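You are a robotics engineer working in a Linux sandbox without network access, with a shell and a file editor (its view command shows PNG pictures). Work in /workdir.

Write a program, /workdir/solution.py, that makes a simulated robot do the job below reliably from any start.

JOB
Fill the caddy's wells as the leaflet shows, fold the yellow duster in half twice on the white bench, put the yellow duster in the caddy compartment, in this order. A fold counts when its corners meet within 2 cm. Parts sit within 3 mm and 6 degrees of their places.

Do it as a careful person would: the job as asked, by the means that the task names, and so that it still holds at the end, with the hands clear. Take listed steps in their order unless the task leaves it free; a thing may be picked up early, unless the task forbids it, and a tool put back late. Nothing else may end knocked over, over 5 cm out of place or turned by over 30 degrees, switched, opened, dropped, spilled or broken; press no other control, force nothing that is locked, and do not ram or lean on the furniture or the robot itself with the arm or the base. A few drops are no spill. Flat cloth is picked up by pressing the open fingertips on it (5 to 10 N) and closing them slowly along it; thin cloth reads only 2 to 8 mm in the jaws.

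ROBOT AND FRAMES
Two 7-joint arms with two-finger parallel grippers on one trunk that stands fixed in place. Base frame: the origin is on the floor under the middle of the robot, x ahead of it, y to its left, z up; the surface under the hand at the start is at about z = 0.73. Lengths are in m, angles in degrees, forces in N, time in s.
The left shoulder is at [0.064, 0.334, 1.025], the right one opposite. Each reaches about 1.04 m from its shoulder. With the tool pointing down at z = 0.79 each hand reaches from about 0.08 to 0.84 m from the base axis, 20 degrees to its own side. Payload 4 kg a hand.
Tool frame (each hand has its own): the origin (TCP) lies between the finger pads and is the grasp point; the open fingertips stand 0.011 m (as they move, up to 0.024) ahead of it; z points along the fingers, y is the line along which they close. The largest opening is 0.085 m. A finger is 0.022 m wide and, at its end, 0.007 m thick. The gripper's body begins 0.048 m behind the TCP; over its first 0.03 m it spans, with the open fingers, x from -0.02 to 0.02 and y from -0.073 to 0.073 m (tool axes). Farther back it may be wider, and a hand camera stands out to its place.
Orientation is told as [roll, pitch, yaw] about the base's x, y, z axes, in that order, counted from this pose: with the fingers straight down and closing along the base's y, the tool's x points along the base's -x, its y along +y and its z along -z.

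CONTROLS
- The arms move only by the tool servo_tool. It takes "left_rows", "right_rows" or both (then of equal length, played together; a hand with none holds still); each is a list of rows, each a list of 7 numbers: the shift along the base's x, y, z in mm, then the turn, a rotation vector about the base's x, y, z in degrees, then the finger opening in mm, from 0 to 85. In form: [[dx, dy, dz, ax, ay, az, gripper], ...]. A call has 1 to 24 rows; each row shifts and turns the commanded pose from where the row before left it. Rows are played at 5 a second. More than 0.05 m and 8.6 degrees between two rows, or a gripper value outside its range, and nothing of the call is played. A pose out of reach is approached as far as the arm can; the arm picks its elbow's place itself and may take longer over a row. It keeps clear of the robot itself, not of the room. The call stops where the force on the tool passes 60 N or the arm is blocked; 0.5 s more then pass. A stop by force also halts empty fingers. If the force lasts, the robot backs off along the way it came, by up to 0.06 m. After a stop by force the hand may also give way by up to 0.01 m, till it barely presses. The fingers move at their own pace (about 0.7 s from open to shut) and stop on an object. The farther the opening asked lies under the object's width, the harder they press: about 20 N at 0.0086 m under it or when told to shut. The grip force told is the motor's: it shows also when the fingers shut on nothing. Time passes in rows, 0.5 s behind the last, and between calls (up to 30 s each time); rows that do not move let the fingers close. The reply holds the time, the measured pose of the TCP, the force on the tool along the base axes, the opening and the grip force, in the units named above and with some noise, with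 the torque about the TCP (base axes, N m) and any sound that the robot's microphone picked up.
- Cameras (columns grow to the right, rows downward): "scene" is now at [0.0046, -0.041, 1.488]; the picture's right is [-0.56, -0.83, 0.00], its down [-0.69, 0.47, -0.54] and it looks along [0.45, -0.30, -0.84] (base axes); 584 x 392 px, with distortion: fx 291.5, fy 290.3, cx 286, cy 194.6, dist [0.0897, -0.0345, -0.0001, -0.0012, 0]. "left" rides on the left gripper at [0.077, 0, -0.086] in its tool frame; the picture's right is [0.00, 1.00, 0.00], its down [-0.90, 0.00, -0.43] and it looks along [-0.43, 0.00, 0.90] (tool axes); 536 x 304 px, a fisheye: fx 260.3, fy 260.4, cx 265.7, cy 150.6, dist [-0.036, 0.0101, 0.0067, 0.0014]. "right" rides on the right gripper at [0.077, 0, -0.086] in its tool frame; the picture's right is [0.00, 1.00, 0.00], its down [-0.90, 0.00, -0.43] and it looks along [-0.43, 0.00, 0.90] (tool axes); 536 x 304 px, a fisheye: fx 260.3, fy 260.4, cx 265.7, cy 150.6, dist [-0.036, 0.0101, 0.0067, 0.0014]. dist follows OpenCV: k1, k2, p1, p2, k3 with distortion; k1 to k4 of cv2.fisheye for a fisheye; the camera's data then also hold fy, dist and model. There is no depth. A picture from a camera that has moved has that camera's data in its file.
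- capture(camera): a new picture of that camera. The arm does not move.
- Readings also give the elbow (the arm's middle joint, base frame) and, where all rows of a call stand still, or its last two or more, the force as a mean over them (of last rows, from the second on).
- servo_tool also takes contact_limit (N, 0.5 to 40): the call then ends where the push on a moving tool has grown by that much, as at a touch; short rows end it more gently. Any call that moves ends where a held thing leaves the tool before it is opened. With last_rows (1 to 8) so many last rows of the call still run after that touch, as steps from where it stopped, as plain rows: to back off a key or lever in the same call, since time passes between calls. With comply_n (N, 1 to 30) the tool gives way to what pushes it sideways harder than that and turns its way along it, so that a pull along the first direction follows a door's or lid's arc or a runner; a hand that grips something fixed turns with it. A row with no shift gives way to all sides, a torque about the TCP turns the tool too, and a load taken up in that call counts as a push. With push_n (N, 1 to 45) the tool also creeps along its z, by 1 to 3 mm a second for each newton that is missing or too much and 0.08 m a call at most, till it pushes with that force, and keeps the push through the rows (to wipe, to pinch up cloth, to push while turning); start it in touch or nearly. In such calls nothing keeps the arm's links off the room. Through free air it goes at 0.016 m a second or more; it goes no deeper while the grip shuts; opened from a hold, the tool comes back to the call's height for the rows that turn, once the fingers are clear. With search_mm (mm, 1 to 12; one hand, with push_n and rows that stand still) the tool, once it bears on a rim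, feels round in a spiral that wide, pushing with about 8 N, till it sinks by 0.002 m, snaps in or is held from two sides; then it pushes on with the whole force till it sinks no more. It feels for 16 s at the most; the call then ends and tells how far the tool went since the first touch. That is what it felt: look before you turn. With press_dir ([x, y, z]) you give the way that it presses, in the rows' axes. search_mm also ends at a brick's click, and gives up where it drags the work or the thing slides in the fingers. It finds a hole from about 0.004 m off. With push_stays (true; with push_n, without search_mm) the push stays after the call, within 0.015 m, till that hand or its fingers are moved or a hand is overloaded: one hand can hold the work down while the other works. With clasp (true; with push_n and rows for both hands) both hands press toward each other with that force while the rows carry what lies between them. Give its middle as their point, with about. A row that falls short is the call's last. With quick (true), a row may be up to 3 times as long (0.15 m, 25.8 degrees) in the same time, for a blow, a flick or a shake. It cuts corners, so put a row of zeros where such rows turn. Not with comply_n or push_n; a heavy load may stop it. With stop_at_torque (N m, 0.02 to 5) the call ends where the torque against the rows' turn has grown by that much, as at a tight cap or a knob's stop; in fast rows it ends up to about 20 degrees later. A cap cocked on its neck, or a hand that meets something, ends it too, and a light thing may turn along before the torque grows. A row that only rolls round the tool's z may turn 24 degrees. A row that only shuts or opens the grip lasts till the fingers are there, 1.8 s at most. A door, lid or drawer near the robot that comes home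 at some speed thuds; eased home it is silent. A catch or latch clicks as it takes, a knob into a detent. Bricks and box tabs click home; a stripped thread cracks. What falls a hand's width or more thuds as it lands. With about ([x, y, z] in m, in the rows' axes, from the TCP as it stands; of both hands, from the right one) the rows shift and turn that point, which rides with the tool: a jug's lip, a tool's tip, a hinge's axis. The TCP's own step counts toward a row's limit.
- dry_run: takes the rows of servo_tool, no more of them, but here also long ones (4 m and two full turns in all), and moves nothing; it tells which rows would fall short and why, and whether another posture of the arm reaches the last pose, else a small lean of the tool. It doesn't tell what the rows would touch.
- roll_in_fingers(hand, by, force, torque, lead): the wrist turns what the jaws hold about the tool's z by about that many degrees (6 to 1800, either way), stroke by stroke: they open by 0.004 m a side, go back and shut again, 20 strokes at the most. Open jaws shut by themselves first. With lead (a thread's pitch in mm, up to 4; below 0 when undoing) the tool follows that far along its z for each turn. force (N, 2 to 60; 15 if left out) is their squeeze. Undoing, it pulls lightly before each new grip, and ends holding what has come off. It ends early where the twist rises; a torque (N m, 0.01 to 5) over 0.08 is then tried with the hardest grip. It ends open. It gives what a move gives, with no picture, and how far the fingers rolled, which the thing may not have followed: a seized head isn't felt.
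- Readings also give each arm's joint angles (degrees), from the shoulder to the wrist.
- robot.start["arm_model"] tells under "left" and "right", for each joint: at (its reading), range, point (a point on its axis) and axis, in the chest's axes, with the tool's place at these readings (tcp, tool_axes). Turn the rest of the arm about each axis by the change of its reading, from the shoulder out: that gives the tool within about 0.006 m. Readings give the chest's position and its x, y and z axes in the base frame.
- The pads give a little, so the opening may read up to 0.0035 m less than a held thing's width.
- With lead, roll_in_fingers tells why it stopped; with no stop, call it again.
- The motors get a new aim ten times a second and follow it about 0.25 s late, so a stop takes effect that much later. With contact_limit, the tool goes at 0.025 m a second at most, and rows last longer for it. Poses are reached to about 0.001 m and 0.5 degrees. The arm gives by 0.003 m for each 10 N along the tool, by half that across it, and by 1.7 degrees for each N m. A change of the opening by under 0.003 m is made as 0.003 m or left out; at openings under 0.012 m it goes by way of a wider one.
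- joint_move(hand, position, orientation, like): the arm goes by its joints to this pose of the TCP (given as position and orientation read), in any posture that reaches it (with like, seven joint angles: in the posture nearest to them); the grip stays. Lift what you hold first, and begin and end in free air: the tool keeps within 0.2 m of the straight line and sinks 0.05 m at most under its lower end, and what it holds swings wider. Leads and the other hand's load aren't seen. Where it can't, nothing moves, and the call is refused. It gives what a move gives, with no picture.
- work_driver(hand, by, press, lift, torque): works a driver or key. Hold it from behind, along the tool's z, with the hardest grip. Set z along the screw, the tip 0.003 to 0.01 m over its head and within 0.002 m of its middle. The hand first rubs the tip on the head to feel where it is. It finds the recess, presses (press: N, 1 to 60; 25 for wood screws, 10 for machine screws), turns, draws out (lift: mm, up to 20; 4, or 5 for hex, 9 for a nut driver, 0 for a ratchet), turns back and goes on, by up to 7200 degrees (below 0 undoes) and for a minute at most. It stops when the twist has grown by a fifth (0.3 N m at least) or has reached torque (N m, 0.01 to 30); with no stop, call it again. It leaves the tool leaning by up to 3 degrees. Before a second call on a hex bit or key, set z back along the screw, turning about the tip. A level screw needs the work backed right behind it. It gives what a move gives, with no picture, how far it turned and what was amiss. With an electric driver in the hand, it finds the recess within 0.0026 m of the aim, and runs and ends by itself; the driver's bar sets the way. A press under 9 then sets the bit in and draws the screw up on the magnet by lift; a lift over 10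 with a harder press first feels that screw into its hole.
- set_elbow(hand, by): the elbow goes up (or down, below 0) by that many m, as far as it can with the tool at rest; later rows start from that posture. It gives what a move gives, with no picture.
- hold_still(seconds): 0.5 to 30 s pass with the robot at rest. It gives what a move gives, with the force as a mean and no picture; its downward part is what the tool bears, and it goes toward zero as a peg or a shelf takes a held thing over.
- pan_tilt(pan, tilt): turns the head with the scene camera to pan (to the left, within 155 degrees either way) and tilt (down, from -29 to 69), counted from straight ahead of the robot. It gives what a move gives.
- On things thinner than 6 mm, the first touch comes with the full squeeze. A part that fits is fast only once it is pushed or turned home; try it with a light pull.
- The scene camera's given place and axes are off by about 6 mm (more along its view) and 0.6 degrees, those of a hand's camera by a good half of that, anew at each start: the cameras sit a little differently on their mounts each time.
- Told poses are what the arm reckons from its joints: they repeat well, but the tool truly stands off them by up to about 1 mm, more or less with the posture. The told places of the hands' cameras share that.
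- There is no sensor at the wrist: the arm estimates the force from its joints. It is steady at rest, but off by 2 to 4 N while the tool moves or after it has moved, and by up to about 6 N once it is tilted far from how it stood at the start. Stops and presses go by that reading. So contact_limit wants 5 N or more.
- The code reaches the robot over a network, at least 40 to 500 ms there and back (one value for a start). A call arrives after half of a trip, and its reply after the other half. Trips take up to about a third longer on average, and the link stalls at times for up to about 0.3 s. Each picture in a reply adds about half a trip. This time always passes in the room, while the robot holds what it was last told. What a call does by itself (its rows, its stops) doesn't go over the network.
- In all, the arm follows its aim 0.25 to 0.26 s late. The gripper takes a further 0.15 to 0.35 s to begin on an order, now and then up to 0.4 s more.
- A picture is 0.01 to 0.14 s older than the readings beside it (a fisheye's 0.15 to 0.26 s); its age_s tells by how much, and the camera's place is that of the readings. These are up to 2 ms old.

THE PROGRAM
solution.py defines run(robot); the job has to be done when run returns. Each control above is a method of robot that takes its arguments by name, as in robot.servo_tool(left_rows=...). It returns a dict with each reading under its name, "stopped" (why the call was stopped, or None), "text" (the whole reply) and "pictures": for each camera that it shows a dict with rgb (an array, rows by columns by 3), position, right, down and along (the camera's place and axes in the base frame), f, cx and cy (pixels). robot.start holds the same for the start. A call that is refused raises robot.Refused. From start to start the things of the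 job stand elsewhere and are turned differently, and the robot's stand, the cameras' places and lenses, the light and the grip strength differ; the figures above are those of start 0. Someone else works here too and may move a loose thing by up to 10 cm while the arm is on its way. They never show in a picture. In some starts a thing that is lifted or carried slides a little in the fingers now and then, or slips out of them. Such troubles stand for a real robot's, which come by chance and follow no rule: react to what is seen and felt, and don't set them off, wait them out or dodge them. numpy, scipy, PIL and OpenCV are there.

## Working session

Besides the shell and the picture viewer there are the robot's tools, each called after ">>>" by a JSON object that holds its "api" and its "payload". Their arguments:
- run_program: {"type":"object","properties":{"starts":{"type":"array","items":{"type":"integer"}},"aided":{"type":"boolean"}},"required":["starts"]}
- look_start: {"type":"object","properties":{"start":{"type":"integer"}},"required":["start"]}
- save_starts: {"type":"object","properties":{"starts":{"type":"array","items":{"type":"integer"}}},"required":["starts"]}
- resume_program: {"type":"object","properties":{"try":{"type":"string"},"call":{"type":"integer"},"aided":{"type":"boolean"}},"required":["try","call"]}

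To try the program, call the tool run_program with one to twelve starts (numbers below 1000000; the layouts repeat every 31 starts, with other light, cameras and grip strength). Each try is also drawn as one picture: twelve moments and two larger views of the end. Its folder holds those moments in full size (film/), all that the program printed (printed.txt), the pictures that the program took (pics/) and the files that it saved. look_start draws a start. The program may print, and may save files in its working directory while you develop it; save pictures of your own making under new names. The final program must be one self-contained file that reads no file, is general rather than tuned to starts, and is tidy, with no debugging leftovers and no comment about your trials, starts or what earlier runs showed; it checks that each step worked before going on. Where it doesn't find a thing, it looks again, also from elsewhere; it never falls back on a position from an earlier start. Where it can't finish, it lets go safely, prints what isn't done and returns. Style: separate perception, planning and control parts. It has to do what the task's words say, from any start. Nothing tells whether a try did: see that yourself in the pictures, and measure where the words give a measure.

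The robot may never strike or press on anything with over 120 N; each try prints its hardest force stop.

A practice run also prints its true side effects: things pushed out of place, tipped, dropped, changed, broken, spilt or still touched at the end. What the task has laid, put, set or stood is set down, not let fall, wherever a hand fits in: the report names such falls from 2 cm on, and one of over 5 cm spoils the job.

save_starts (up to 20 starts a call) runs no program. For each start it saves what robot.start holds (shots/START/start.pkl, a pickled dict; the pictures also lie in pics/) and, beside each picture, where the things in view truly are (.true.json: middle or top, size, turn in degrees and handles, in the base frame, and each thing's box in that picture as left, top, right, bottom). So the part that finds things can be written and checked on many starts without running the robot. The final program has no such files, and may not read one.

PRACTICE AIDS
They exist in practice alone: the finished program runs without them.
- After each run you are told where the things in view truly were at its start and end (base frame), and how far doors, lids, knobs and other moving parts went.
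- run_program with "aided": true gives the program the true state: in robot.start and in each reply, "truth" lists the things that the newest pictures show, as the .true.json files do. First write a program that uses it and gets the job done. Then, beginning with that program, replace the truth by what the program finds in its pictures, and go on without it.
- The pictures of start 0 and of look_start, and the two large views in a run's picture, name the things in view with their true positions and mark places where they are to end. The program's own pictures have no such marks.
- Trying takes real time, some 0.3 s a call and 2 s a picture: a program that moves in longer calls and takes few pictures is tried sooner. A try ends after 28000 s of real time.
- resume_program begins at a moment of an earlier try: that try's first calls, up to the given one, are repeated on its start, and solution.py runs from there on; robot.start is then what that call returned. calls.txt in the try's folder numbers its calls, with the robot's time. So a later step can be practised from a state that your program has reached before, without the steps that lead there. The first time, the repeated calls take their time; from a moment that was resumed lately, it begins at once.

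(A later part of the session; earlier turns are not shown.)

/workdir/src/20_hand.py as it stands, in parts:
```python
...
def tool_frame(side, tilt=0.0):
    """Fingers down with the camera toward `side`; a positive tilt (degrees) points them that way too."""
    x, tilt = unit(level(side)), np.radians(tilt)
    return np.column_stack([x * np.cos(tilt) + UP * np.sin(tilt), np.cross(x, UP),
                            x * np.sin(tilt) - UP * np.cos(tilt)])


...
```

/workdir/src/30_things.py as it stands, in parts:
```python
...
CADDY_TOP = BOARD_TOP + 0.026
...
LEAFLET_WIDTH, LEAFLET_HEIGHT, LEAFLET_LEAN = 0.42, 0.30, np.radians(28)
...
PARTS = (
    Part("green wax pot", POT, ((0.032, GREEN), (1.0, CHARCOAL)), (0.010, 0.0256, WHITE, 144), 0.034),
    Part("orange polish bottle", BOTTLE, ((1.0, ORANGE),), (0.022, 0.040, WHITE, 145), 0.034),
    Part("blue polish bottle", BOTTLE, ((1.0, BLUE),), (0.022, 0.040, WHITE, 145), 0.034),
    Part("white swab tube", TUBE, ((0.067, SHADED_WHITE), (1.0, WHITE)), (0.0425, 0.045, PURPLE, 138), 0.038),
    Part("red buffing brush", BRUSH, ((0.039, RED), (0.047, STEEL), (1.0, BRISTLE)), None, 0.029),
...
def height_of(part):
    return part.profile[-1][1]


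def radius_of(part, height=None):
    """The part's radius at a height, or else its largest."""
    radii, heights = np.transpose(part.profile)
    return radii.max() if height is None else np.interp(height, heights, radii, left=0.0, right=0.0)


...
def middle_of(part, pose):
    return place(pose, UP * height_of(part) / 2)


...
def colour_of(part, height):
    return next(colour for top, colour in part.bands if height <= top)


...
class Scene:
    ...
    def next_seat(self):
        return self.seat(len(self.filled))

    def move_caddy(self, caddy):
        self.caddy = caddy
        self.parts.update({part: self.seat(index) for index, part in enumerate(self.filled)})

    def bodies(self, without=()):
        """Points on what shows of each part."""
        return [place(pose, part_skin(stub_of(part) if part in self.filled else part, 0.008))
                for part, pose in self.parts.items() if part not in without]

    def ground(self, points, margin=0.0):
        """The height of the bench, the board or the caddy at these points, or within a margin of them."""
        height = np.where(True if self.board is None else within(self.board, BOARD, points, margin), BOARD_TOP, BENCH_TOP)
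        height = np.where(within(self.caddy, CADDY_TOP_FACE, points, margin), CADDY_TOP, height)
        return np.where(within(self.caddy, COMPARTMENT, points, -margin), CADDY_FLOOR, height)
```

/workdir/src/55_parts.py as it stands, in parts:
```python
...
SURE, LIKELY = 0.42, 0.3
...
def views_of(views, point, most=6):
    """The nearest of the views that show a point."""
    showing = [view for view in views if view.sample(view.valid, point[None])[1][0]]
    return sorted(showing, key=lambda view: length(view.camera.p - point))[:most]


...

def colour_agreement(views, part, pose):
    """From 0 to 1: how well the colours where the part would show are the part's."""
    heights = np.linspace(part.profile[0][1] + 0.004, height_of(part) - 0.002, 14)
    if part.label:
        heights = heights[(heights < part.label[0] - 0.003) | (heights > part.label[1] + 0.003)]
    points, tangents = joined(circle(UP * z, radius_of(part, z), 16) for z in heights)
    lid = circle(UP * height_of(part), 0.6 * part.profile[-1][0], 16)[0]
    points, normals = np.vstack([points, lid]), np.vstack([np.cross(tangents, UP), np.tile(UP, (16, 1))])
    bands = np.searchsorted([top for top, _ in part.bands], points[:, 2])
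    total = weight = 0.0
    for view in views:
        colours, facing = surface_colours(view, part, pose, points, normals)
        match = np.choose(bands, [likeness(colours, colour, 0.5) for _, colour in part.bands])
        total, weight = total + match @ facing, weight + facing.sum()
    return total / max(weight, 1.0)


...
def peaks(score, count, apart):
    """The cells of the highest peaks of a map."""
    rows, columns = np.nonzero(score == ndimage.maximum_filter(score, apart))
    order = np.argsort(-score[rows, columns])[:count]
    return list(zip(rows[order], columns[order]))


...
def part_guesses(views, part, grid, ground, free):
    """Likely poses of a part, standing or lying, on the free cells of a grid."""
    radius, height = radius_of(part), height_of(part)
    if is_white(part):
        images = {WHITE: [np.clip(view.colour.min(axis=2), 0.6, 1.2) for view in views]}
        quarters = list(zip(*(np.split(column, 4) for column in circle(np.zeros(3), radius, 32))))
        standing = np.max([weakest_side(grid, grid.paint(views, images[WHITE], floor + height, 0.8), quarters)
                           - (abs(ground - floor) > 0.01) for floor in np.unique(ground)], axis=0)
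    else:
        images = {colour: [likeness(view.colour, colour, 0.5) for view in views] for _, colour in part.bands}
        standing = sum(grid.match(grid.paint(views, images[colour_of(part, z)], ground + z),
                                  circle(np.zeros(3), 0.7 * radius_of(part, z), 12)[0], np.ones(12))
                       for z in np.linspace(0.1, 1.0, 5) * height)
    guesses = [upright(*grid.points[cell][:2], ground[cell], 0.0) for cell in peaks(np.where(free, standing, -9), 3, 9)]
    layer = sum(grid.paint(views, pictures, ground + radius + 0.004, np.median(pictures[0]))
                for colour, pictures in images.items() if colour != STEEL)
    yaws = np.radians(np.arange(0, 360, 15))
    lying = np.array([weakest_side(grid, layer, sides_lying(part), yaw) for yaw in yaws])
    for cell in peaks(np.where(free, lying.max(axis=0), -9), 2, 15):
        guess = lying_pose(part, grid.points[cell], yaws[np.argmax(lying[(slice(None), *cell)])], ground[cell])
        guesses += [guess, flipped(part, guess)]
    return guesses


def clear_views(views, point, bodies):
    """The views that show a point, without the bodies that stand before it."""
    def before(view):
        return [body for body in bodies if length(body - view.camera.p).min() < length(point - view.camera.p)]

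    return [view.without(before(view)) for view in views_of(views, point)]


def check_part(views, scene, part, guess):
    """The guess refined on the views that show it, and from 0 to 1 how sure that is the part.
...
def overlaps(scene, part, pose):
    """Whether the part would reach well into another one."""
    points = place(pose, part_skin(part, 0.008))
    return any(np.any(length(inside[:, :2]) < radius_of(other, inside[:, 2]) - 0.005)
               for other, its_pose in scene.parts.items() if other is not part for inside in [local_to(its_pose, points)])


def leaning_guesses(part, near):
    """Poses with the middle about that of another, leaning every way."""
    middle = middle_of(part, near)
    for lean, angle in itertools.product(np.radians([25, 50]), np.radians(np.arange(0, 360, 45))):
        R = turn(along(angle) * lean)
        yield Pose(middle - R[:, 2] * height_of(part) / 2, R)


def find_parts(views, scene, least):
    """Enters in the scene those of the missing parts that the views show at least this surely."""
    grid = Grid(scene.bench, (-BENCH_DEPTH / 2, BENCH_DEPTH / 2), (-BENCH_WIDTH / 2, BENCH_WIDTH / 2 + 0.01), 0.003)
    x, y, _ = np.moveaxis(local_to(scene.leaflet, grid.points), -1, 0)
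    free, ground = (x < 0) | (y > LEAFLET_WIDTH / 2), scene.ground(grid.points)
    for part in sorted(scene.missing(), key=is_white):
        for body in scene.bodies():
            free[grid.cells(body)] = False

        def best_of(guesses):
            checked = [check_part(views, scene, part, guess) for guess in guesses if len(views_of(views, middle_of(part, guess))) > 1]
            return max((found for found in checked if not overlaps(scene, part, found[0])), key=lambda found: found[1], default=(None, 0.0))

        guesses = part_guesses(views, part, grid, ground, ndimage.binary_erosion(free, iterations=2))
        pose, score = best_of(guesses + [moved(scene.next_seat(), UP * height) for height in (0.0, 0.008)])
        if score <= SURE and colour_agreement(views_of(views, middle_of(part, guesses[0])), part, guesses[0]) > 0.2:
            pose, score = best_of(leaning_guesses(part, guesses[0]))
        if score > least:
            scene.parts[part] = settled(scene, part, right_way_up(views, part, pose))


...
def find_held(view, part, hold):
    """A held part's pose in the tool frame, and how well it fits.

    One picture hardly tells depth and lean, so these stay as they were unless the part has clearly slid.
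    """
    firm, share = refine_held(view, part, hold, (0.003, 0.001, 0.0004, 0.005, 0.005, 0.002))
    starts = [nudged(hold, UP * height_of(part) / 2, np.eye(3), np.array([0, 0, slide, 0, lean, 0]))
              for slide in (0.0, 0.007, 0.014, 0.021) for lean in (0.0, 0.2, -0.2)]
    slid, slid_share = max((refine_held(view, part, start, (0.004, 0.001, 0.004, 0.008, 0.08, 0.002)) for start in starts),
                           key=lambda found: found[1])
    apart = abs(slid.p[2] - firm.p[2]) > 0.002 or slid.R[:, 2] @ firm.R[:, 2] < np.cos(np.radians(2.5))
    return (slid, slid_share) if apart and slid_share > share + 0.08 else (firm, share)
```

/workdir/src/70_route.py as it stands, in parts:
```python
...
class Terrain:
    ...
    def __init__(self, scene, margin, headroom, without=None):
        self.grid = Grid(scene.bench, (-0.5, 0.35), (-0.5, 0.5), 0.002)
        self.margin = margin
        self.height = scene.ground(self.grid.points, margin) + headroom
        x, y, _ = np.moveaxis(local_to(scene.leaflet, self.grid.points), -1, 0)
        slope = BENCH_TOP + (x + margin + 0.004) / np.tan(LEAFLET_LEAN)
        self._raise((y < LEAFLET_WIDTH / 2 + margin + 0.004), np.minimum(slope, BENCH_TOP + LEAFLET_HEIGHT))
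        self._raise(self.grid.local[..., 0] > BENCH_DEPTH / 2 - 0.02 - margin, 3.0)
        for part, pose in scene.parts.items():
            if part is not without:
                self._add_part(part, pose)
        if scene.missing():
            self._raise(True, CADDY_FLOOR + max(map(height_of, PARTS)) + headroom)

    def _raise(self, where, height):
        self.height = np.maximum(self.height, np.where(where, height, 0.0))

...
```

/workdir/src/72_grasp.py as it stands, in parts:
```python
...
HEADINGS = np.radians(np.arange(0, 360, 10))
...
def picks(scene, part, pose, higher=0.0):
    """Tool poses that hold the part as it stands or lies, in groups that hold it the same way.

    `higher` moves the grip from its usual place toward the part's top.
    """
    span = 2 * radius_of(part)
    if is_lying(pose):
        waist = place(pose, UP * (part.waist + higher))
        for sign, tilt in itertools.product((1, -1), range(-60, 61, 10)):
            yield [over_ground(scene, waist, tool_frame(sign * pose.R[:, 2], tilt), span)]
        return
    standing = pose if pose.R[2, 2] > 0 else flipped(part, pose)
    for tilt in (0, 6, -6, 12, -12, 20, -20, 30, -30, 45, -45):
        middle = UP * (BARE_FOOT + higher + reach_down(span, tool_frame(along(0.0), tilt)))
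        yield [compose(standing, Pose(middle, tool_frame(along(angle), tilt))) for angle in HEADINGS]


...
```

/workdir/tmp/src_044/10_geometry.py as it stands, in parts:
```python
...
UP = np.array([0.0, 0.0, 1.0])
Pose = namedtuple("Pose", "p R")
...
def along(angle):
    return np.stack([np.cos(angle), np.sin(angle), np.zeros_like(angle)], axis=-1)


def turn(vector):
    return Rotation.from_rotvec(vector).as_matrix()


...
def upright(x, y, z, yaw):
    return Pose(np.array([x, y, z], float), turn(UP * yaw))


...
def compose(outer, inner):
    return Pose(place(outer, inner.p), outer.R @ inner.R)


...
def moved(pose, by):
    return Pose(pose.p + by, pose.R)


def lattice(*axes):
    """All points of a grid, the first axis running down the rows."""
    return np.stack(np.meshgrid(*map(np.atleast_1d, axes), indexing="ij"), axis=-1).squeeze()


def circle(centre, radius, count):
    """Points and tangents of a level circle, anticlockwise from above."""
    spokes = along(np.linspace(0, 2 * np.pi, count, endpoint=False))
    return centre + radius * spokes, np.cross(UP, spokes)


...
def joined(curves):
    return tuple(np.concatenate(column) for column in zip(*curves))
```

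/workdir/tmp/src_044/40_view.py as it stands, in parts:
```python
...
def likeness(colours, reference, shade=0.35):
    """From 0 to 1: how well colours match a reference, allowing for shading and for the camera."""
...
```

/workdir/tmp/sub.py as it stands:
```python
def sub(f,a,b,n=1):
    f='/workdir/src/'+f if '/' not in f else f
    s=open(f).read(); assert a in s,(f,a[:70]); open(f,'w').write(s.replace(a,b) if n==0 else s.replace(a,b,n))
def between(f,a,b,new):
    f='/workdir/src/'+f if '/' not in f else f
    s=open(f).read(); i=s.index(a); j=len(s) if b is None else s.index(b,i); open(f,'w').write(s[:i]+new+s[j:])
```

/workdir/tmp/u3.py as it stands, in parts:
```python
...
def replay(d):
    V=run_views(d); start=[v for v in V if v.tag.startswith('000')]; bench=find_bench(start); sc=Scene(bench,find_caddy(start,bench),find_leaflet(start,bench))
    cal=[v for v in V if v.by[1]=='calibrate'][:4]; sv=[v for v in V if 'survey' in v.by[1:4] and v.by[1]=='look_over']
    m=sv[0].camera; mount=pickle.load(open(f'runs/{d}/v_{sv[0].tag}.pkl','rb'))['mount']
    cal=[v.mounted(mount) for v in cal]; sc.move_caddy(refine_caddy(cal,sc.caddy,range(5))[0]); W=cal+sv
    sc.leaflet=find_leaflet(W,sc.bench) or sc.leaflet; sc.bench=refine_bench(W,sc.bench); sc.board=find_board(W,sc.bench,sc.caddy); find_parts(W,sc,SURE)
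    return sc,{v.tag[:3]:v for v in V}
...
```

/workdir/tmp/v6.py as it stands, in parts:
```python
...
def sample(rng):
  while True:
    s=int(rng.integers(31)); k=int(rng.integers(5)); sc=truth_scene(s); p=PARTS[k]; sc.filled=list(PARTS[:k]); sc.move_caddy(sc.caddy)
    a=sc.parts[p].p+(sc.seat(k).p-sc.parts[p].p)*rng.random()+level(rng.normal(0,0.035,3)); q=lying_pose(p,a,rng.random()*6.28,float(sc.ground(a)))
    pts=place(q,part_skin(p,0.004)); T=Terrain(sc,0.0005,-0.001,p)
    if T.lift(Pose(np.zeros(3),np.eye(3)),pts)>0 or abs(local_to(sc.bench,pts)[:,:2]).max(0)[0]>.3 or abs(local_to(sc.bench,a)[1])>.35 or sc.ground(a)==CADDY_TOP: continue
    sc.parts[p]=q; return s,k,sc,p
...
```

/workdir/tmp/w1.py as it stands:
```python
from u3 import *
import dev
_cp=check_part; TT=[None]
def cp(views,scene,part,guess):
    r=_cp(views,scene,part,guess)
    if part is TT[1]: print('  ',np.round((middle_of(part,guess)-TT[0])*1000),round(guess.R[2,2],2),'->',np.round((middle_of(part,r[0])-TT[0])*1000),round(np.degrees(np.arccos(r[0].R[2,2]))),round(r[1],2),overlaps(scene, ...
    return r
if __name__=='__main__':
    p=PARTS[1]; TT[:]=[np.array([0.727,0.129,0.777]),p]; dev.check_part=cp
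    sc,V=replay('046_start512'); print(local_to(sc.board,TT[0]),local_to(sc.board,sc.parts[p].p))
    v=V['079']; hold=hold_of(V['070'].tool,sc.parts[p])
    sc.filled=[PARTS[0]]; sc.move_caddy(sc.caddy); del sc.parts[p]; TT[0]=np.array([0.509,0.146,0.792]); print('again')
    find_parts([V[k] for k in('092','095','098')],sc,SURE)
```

```bash
cd /workdir && cat > tmp/e.py <<'E'
from sub import *
sub('70_route.py','self._raise((y < LEAFLET_WIDTH / 2 + margin + 0.004),','self._raise(y < LEAFLET_WIDTH / 2 + margin + 0.018,')
f='55_parts.py'
sub(f,'''    guesses = [upright(*grid.points[cell][:2], ground[cell], 0.0) for cell in peaks(np.where(free, standing, -9), 3, 9)]
''','''    guesses = [upright(*grid.points[row, column, :2], floor, 0.0) for row, column in peaks(np.where(free, standing, -9), 3, 9)
               for floor in np.unique(ground[max(row - 2, 0):row + 3, max(column - 2, 0):column + 3])]
''')
sub(f,'''    heights = np.linspace(part.profile[0][1] + 0.004, height_of(part) - 0.002, 14)
    if part.label:
        heights = heights[(heights < part.label[0] - 0.003) | (heights > part.label[1] + 0.003)]
    points, tangents = joined(circle(UP * z, radius_of(part, z), 16) for z in heights)
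''','''    points, tangents = joined(circle(UP * z, radius_of(part, z), 16) for z in plain_heights(part))
''')
sub(f,'def colour_agreement(','''def plain_heights(part):
    """Heights from the part's foot to its top, but for those of its label."""
    heights = np.linspace(part.profile[0][1] + 0.004, height_of(part) - 0.002, 14)
    low, high = part.label[:2] if part.label else (1.0, 1.0)
    return heights[(heights < low - 0.003) | (heights > high + 0.003)]


def colour_agreement(''')
between(f,'def leaning_guesses(','def find_parts(','''def leaning_guesses(views, part, near):
    """The poses with the middle near a point, leaning any way, at which the part is best covered with its own colours."""
    cell, half, play = 0.003, 22, 8
    spots = near + cell * lattice(*[np.arange(-half, half + 1)] * 3)
    volumes = {}
    for _, colour in part.bands:
        values, shown = np.array([view.sample(likeness(view.colour, colour, 0.5) ** 0.5, spots) for view in views]).swapaxes(0, 1)
        volume = np.sum(values * shown, axis=0) / np.maximum(shown.sum(axis=0), 2)
        volumes[colour] = np.lib.stride_tricks.sliding_window_view(volume, (2 * play + 1,) * 3)
    found = []
    for lean in np.radians(np.arange(0, 181, 12)):
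        for R in turn(lean * circle(np.zeros(3), 1.0, int(30 * np.sin(lean)) + 1)[0]):
            total = 0.0
            for z in plain_heights(part):
                ring = circle(UP * (z - height_of(part) / 2), 0.85 * radius_of(part, z), 6)[0] @ R.T
                total += volumes[colour_of(part, z)][tuple(np.round(ring / cell).astype(int).T + half - play)].sum(axis=0)
            middle = near + cell * (np.array(np.unravel_index(np.argmax(total), total.shape)) - play)
            found.append((total.max(), Pose(middle - R[:, 2] * height_of(part) / 2, R)))
    return [pose for _, pose in sorted(found, key=lambda option: -option[0])[:6]]


def best_pose(views, scene, part, guesses):
    """The likeliest pose of a part and how sure that is. Where no guess fits well, the part may lean near the best one."""
    def checked(poses):
        return [check_part(views, scene, part, pose) for pose in poses if len(views_of(views, middle_of(part, pose))) > 1]

    found = checked(guesses)
    pose, score = max(found, key=lambda option: option[1], default=(None, 0.0))
    if 0.12 < score < SURE + 0.08:
        middle = middle_of(part, pose)
        found += checked(leaning_guesses(clear_views(views, middle, scene.bodies()), part, middle))
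    return max((option for option in found if not overlaps(scene, part, option[0])), key=lambda option: option[1], default=(None, 0.0))


''')
between(f,'''
        def best_of(guesses):''','''        if score > least:''','''        guesses = part_guesses(views, part, grid, ground, ndimage.binary_erosion(free, iterations=2))
        pose, score = best_pose(views, scene, part, guesses + [moved(scene.next_seat(), UP * height) for height in (0.0, 0.008)])
''')
sub(f,'for slide in (0.0, 0.007, 0.014, 0.021)','for slide in (-0.007, 0.0, 0.007, 0.014, 0.021)')
sub('72_grasp.py','''        yield [compose(standing, Pose(middle, tool_frame(along(angle), tilt))) for angle in HEADINGS]
''','''        tools = [compose(standing, Pose(middle, tool_frame(along(angle), tilt))) for angle in HEADINGS]
        yield [tool for tool in tools if abs(tool.R[2, 1]) < 0.2]
''')
E
PYTHONPATH=tmp python3 tmp/e.py; cat >> tmp/w1.py <<'E'
    for d,k,c,tags,cad in (('045_start447',4,[0.524,0.07,0.77],('278','283','286'),upright(.458,-.043,CADDY_TOP,np.radians(53))),):
        p=PARTS[k]; TT[:]=[np.array(c),None]; sc,V=replay(d); TT[1]=p; sc.filled=list(PARTS[:k]); sc.move_caddy(cad); del sc.parts[p]; print(d); t0=time.time()
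        find_parts([V[k] for k in tags],sc,SURE); print(time.time()-t0)
E
python3 tmp/w1.py | awk '$(NF-1)>0.2 || NF<6'; python3 tmp/plan.py > tmp/plan_new.txt; diff <(sed 's/ [0-9.]*$//' tmp/plan_after.txt) <(sed 's/ [0-9.]*$//' tmp/plan_new.txt)
```

```text
   [-1. -2. -9.] 1.0 -> [-1. -1. -9.] 1 0.43 False
   [-1. -2. -0.] 1.0 -> [-1. -1.  0.] 0 0.69 False
again
   [ 20. -12.  11.] 1.0 -> [ 20. -11.  10.] 7 0.26 False
   [ -5.   0. -12.] 0.0 -> [ -5.   3. -10.] 91 0.29 True
   [ -5.   0. -12.] -0.0 -> [-2.  2. -9.] 96 0.32 True
   [17. -7. -7.] 1.0 -> [18. -7. -7.] 4 0.25 False
   [17. -7.  1.] 1.0 -> [19. -7.  1.] 3 0.26 False
   [  7.  -1. -18.] -0.91 -> [  9.  -3. -19.] 151 0.34 False
   [ 13.  -4. -24.] -0.98 -> [ 12.  -4. -22.] 159 0.3 False
   [ 16.  -7. -18.] -0.98 -> [ 17.  -9. -14.] 168 0.31 False
   [ 4. -4. -0.] 0.81 -> [ 0. -1. -1.] 39 0.59 False
   [  7.  -1. -21.] -0.81 -> [  9.  -2. -19.] 151 0.33 False
   [ 1. -1. -3.] 0.67 -> [-0. -1. -1.] 38 0.72 False
045_start447
   [1. 3. 4.] 1.0 -> [ 2.  1. -3.] 8 0.27 False
   [  1.  -1. -17.] 0.0 -> [  0.  -1. -22.] 91 0.34 False
   [-56.   1.   9.] -0.0 -> [-56.   6.  10.] 90 0.21 True
   [  0.  -7. -16.] 0.1 -> [ -2.  -3. -10.] 85 0.45 True
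   [  0.  -4. -16.] -0.1 -> [-1. -2. -9.] 97 0.43 True
   [ 0. -1. -7.] 0.5 -> [ 0. -1. -2.] 57 0.62 False
   [ -3.  -4. -13.] 0.1 -> [ -2.  -3. -10.] 84 0.43 True
   [  0.  -4. -10.] 0.31 -> [-0. -1. -4.] 72 0.49 True
   [ 0. -1. -4.] 0.67 -> [1. 0. 0.] 49 0.63 False
1.0896291732788086
1c1
< 0 gWr 0.0 t0/0 | oWr 0.7 t0/0 | bWr 0.0 t0/0 | wWr 0.2 t0/0 | rWr 0.1 t0/0
---
> 0 gWr 0.0 t0/0 | oWr 1.6 t-20/-20 | bWr 0.0 t0/0 | wWr 0.2 t0/0 | rWr 0.1 t0/0
3,10c3,10
< 2 gWl 0.0 t0/0 | oWl 0.3 t0/0 | bWl 0.0 t0/0 | wWl 0.3 t0/0 | rWl 0.0 t0/0
< 3 gWl 0.8 t-12/-12 | oWl 0.3 t0/0 | bWl 0.0 t0/0 | wWl 0.0 t0/0 | rWl 0.3 t-6/-6
< 4 gWl 0.0 t0/0 | oWl 1.5 t-20/-20 | bWl 0.5 t-12/-12 | wWl 0.0 t0/0 | rWl 0.4 t0/0
< 5 gWl 0.0 t0/0 | oWl 0.1 t0/0 | bWl 0.0 t0/0 | wWl 0.0 t0/0 | rWl 0.2 t0/0
< 6 gWl 0.0 t0/0 | bCl 15.3 t0/0 | oCl 11.2 t0/91 | oCl 8.4 t-30/60 | oWl 0.0 t0/0 | bWl 0.0 t0/0 | wWl 0.1 t0/0 | rWl 1.1 t-20/-20
< 7 gWl 1.0 t-12/-12 | oWl 0.3 t0/0 | bWl 0.1 t0/0 | wWl 0.0 t0/0 | rWl 0.7 t0/0
< 8 gWl 0.0 t0/0 | oWl 0.0 t0/0 | bWl 0.0 t0/0 | wWl 0.1 t0/0 | rWl 0.0 t0/0
< 9 gWr 0.2 t0/0 | oWr 0.4 t0/0 | bWr 0.2 t0/0 | wWr 0.0 t0/0 | rWr 0.0 t0/0
---
> 2 gWl 0.0 t0/0 | oWl 0.3 t0/0 | bWl 0.0 t0/0 | wWl 0.6 t0/0 | rWl 0.0 t0/0
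> 3 gWl 1.7 t-20/-20 | oWl 0.3 t0/0 | bWl 0.2 t0/0 | wWl 0.0 t0/0 | rWl 0.3 t-6/-6
> 4 gWl 0.0 t0/0 | rCl 44.2 t0/0 | NONE | bWl 0.1 t0/0 | wWl 0.0 t0/0 | rWl 0.0 t0/0
> 5 gWl 0.0 t0/0 | oWl 0.1 t0/0 | bWl 0.0 t0/0 | wWl 0.1 t0/0 | rWl 0.2 t0/0
> 6 gWl 0.0 t0/0 | bCl 15.3 t0/0 | oCl 11.2 t0/91 | oCl 8.4 t-30/60 | oWl 0.0 t0/0 | bWl 0.0 t0/0 | wWl 0.1 t0/0 | rWl 1.7 t-12/-12
> 7 gWl 1.0 t-12/-12 | oWl 0.3 t0/0 | bWl 0.1 t0/0 | wWl 0.0 t0/0 | rWl 1.0 t-6/-6
> 8 gWl 0.0 t0/0 | oWl 0.0 t0/0 | bWl 0.0 t0/0 | wWl 0.2 t0/0 | rWl 0.0 t0/0
> 9 gWr 0.4 t-6/-6 | oWr 0.4 t0/0 | bWr 0.2 t0/0 | wWr 0.0 t0/0 | rWr 0.0 t0/0
12c12
< 11 gWl 0.0 t0/0 | oWl 0.0 t0/0 | bWl 0.1 t0/0 | wWl 0.8 t-6/-6 | rWl 0.7 t6/6
---
> 11 gWl 0.0 t0/0 | oWl 0.0 t0/0 | bWl 0.2 t0/0 | wWl 0.8 t-6/-6 | rWl 0.7 t6/6
14,20c14,20
< 13 gWl 0.0 t0/0 | oWl 1.1 t-12/-12 | bWl 0.0 t0/0 | wWl 0.1 t0/0 | rCl 5.5 t-20/-20 | rWl 0.3 t0/0
< 14 gWl 0.0 t0/0 | oWl 0.6 t6/6 | bWl 0.0 t0/0 | wWl 0.8 t0/0 | rWl 0.2 t-6/-6
< 15 gWl 0.1 t0/0 | oWl 0.1 t0/0 | bWl 0.1 t0/0 | wWr 1.8 t0/0 | rWr 0.0 t0/0
< 16 gWl 0.0 t0/0 | oWl 0.6 t6/6 | bWl 0.0 t0/0 | wCl 12.0 t20/108 | wCl 8.3 t-30/60 | wWl 0.1 t0/0 | rWl 0.0 t0/0
< 17 gWr 0.2 t0/0 | oWr 0.4 t0/0 | bWr 0.0 t0/0 | wWr 0.0 t0/0 | rWr 0.0 t0/0
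< 18 gWl 0.0 t0/0 | oWl 0.0 t0/0 | bWl 0.9 t-6/-6 | wWl 0.2 t0/0 | rWl 0.0 t0/0
< 19 gWl 0.1 t0/0 | oWl 0.3 t0/0 | bWl 0.1 t0/0 | wWl 0.2 t-6/-6 | rWl 0.8 t-20/-20
---
> 13 gWl 0.0 t0/0 | oWl 1.1 t-12/-12 | bWl 0.0 t0/0 | wWl 0.2 t0/0 | NONE
> 14 gWl 0.0 t0/0 | oWl 0.6 t6/6 | bWl 0.0 t0/0 | wWl 1.3 t-12/-12 | rWl 0.2 t-6/-6
> 15 gWr 0.1 t0/0 | oWr 0.4 t0/0 | bWr 0.1 t0/0 | wWr 0.0 t0/0 | rWr 0.0 t0/0
> 16 gWl 0.0 t0/0 | oWl 0.6 t6/6 | bWl 0.0 t0/0 | wCl 14.5 t20/108 | wCl 8.3 t-30/60 | wWl 0.1 t0/0 | rWl 0.0 t0/0
> 17 gWr 0.3 t0/0 | oWr 0.5 t0/0 | bWr 0.0 t0/0 | wWr 0.0 t0/0 | rWr 0.0 t0/0
> 18 gWl 0.0 t0/0 | oWl 0.0 t0/0 | bWl 1.1 t-12/-12 | wWl 0.3 t0/0 | rWl 0.0 t0/0
> 19 gWl 0.1 t0/0 | oWl 0.3 t0/0 | bWl 0.1 t0/0 | wWl 1.8 t-6/-6 | rWl 0.8 t-20/-20
23,26c23,26
< 22 gWl 0.0 t0/0 | oWl 0.0 t0/0 | bWl 0.0 t0/0 | wWl 0.2 t0/0 | rWl 0.0 t0/0
< 23 gWl 0.0 t0/0 | oWl 0.3 t-6/-6 | bWl 0.0 t0/0 | wWl 1.1 t-12/-12 | rWl 0.0 t0/0
< 24 gWl 0.4 t0/0 | oWl 0.6 t0/0 | bWl 0.0 t0/0 | wWl 0.2 t0/0 | rWl 0.0 t0/0
< 25 gWr 0.1 t0/0 | oWr 3.6 t-12/-12 | bWr 0.0 t0/0 | wWr 0.1 t0/0 | rWr 0.1 t0/0
---
> 22 gWl 0.0 t0/0 | oWl 0.0 t0/0 | bWl 0.0 t0/0 | wWl 0.7 t0/0 | rWl 0.0 t0/0
> 23 gWl 0.0 t0/0 | oWl 0.3 t-6/-6 | bWl 0.0 t0/0 | wWl 9.5 t-20/-20 | rWl 0.0 t0/0
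> 24 gWl 0.8 t-12/-12 | oWl 0.6 t0/0 | bWl 0.0 t0/0 | wWl 0.2 t0/0 | rWl 0.0 t0/0
> 25 gWr 0.1 t0/0 | wCr 7.6 t0/0 | oWr 3.5 t-12/-12 | bWr 0.0 t0/0 | wWr 0.0 t0/0 | rWr 0.0 t0/0
28,29c28,29
< 27 gWl 0.5 t8/0 | oWl 0.0 t0/0 | bWl 0.7 t0/0 | wWl 1.2 t12/12 | rWr 1.8 t0/0
< 28 gWl 0.0 t0/0 | oWl 0.2 t0/0 | bWl 0.0 t0/0 | wWl 0.2 t0/0 | rWl 0.0 t0/0
---
> 27 gWl 0.3 t2/-6 | oWl 0.0 t0/0 | bWl 1.2 t-12/-12 | wWl 1.3 t12/12 | rWr 1.8 t0/0
> 28 gWl 0.0 t0/0 | oWl 0.2 t0/0 | bWl 0.0 t0/0 | wWl 1.7 t-12/-12 | rWl 0.1 t0/0
```

```bash
cd /workdir; ls; wc -l src/*; cat build.sh; cat src/70_route.py
```

```text
build.sh
exp
pics
runs
shots
solution.py
src
start0
tmp
    11 src/00_head.py
   102 src/10_geometry.py
   105 src/20_hand.py
   119 src/30_things.py
   220 src/40_view.py
   143 src/50_scene.py
   307 src/55_parts.py
    95 src/57_duster.py
   115 src/70_route.py
   224 src/72_grasp.py
   291 src/75_cloth.py
   153 src/80_rig.py
   172 src/82_bench.py
   273 src/85_fill.py
   339 src/87_fold.py
    33 src/90_run.py
  2702 total
#!/bin/bash
# usage: build.sh [extra files appended]
cd /workdir
python3 - "$@" <<'P'
import sys,glob
parts=[open(f).read().strip('\n') for f in sorted(glob.glob('src/*.py'))+sys.argv[1:]]
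open('solution.py','w').write('\n\n\n'.join(parts)+'\n')
P
python3 -c "import ast;ast.parse(open('/workdir/solution.py').read())" && wc -l solution.py
# --------------------------------------------------------------------------------------
# Planning: free space and routes
# --------------------------------------------------------------------------------------

ROW_SHIFT, ROW_TURN = 0.04, np.radians(8)
TRAVEL_MARGIN, SLIDE_ROOM = 0.012, 0.014


class Terrain:
    """How high everything on and around the bench stands, with a margin beside and over each thing."""

    def __init__(self, scene, margin, headroom, without=None):
        self.grid = Grid(scene.bench, (-0.5, 0.35), (-0.5, 0.5), 0.002)
        self.margin = margin
        self.height = scene.ground(self.grid.points, margin) + headroom
        x, y, _ = np.moveaxis(local_to(scene.leaflet, self.grid.points), -1, 0)
        slope = BENCH_TOP + (x + margin + 0.004) / np.tan(LEAFLET_LEAN)
        self._raise(y < LEAFLET_WIDTH / 2 + margin + 0.018, np.minimum(slope, BENCH_TOP + LEAFLET_HEIGHT))
        self._raise(self.grid.local[..., 0] > BENCH_DEPTH / 2 - 0.02 - margin, 3.0)
        for part, pose in scene.parts.items():
            if part is not without:
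                self._add_part(part, pose)
        if scene.missing():
            self._raise(True, CADDY_FLOOR + max(map(height_of, PARTS)) + headroom)

    def _raise(self, where, height):
        self.height = np.maximum(self.height, np.where(where, height, 0.0))

    def _add_part(self, part, pose):
        points = place(pose, part_skin(part, 0.0015))
        tops = np.zeros(self.grid.shape, np.float32)
        np.maximum.at(tops, self.grid.cells(points), points[:, 2] + self.margin)
        size = 2 * max(round(self.margin / self.grid.cell), 1) + 1
        self._raise(True, cv2.dilate(tops, cv2.getStructuringElement(cv2.MORPH_ELLIPSE, (size, size))))

    def lift(self, pose, skin):
        """How far these points of a tool at this pose must rise to be clear; below 0 if they are."""
        points = place(pose, skin)
        return float(np.max(self.height[self.grid.cells(points)] - points[:, 2]))


def turning(hand, start, goal, joint):
    """The tool's axes from share 0 to share 1 of a move, the way round that spares the last joint."""
    (swing, twist), (end_swing, end_twist) = swing_and_twist(start.R), swing_and_twist(goal.R)
    roll = joint + wrap(wrist_roll(hand, start) - joint)
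    bearing = wrap(heading(shoulder_to_wrist(hand, goal)) - heading(shoulder_to_wrist(hand, start)))
    by = wrist_roll(hand, goal) - roll + bearing
    if abs(wrap(by)) < 0.4:
        by = wrap(by)
    return (lambda share: turn(swing + (end_swing - swing) * share) @ tool_frame(along(twist + by * share)),
            np.hypot(length(end_swing - swing), by))


def rows_between(a, b, step=ROW_SHIFT):
    return int(max(length(b.p - a.p) / step, length(turn_vector(b.R @ a.R.T)) / ROW_TURN) / 1.04) + 1


def poses_between(a, b, count):
    """Evenly from after a up to b."""
    by = turn_vector(b.R @ a.R.T)
    return [Pose(a.p + (b.p - a.p) * share, turn(by * share) @ a.R) for share in np.arange(1, count + 1) / count]


def in_rows(poses, step=ROW_SHIFT):
    """The way through these nearby poses, after the first, cut into rows."""
    return [row for a, b in zip(poses, poses[1:]) for row in poses_between(a, b, rows_between(a, b, step))]


def playable(starts, tracks):
    """Lists of (pose, opening) by hand, made equally long, with every step that is too long for a row cut up."""
    rows, lasts = {hand: [] for hand in tracks}, dict(starts)
    for k in range(max(map(len, tracks.values()))):
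        goals = {hand: track[min(k, len(track) - 1)] for hand, track in tracks.items()}
        count = max(rows_between(lasts[hand], pose) for hand, (pose, _) in goals.items())
        for hand, (pose, opening) in goals.items():
            rows[hand] += [(row, opening) for row in poses_between(lasts[hand], pose, count)]
            lasts[hand] = pose
    return rows


def route(terrain, hand, start, goal, skin, joint):
    """Up, across and down from start to goal, as low and as directly as the terrain allows."""
    axes, angle = turning(hand, start, goal, joint)
    inward = -terrain.grid.frame.R[:, 0]
    aside = np.cross(UP, unit(level(goal.p - start.p) + 1e-6))
    middle = (start.p + goal.p) / 2
    options = []
    for via in [middle, middle + 0.07 * aside, middle - 0.07 * aside, middle + 0.2 * inward,
                start.p + 0.12 * inward, goal.p + 0.12 * inward, start.p + 0.25 * inward, goal.p + 0.25 * inward]:
        marks = np.cumsum([0.0, length(via - start.p) + 1e-6, length(goal.p - via) + 1e-6])
        count = int(max(marks[2] / ROW_SHIFT, angle / ROW_TURN)) + 1
        shares = np.linspace(0, 1, 2 * count + 1)
        points = np.column_stack([np.interp(shares * marks[2], marks, xs) for xs in zip(start.p, via, goal.p)])
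        poses = [leaned_into_reach(hand, point, axes(share)) for point, share in zip(points, shares)]
        lifts = ndimage.maximum_filter1d([max(terrain.lift(pose, skin), 0.0) for pose in poses], 5)
        options.append((0.01 * count + 0.2 * marks[2] + 4 * lifts.max(), lifts[::2], poses[::2]))
        if lifts.max() <= max(lifts[0], lifts[-1]) < 0.1:
            break
    _, lifts, poses = min(options, key=lambda option: option[0])
    if lifts.max() > 0.35:
        return None
    across = [leaned_into_reach(hand, pose.p + UP * lift, pose.R) for pose, lift in zip(poses, lifts)]
    rise = [start] + [moved(start, UP * lifts[0])] * (2 if lifts[0] > 0.002 else 0)
    fall = [moved(goal, UP * lifts[-1])] * (2 if lifts[-1] > 0.002 else 0) + [goal]
    return in_rows(rise + across[1:-1] + fall)


def parking(hand, bench):
    """A pose out to the hand's own side, well away from the wall behind the bench."""
    side = 1 if hand == "left" else -1
    for bearing in np.radians(np.arange(70, -30, -10)) * side:
        point = level(SHOULDER[hand] + 0.33 * along(bearing), 1.0)
        if local_to(bench, point)[0] < 0.06:
            break
    return Pose(point, tool_frame(along(bearing - side * 1.4)))
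```

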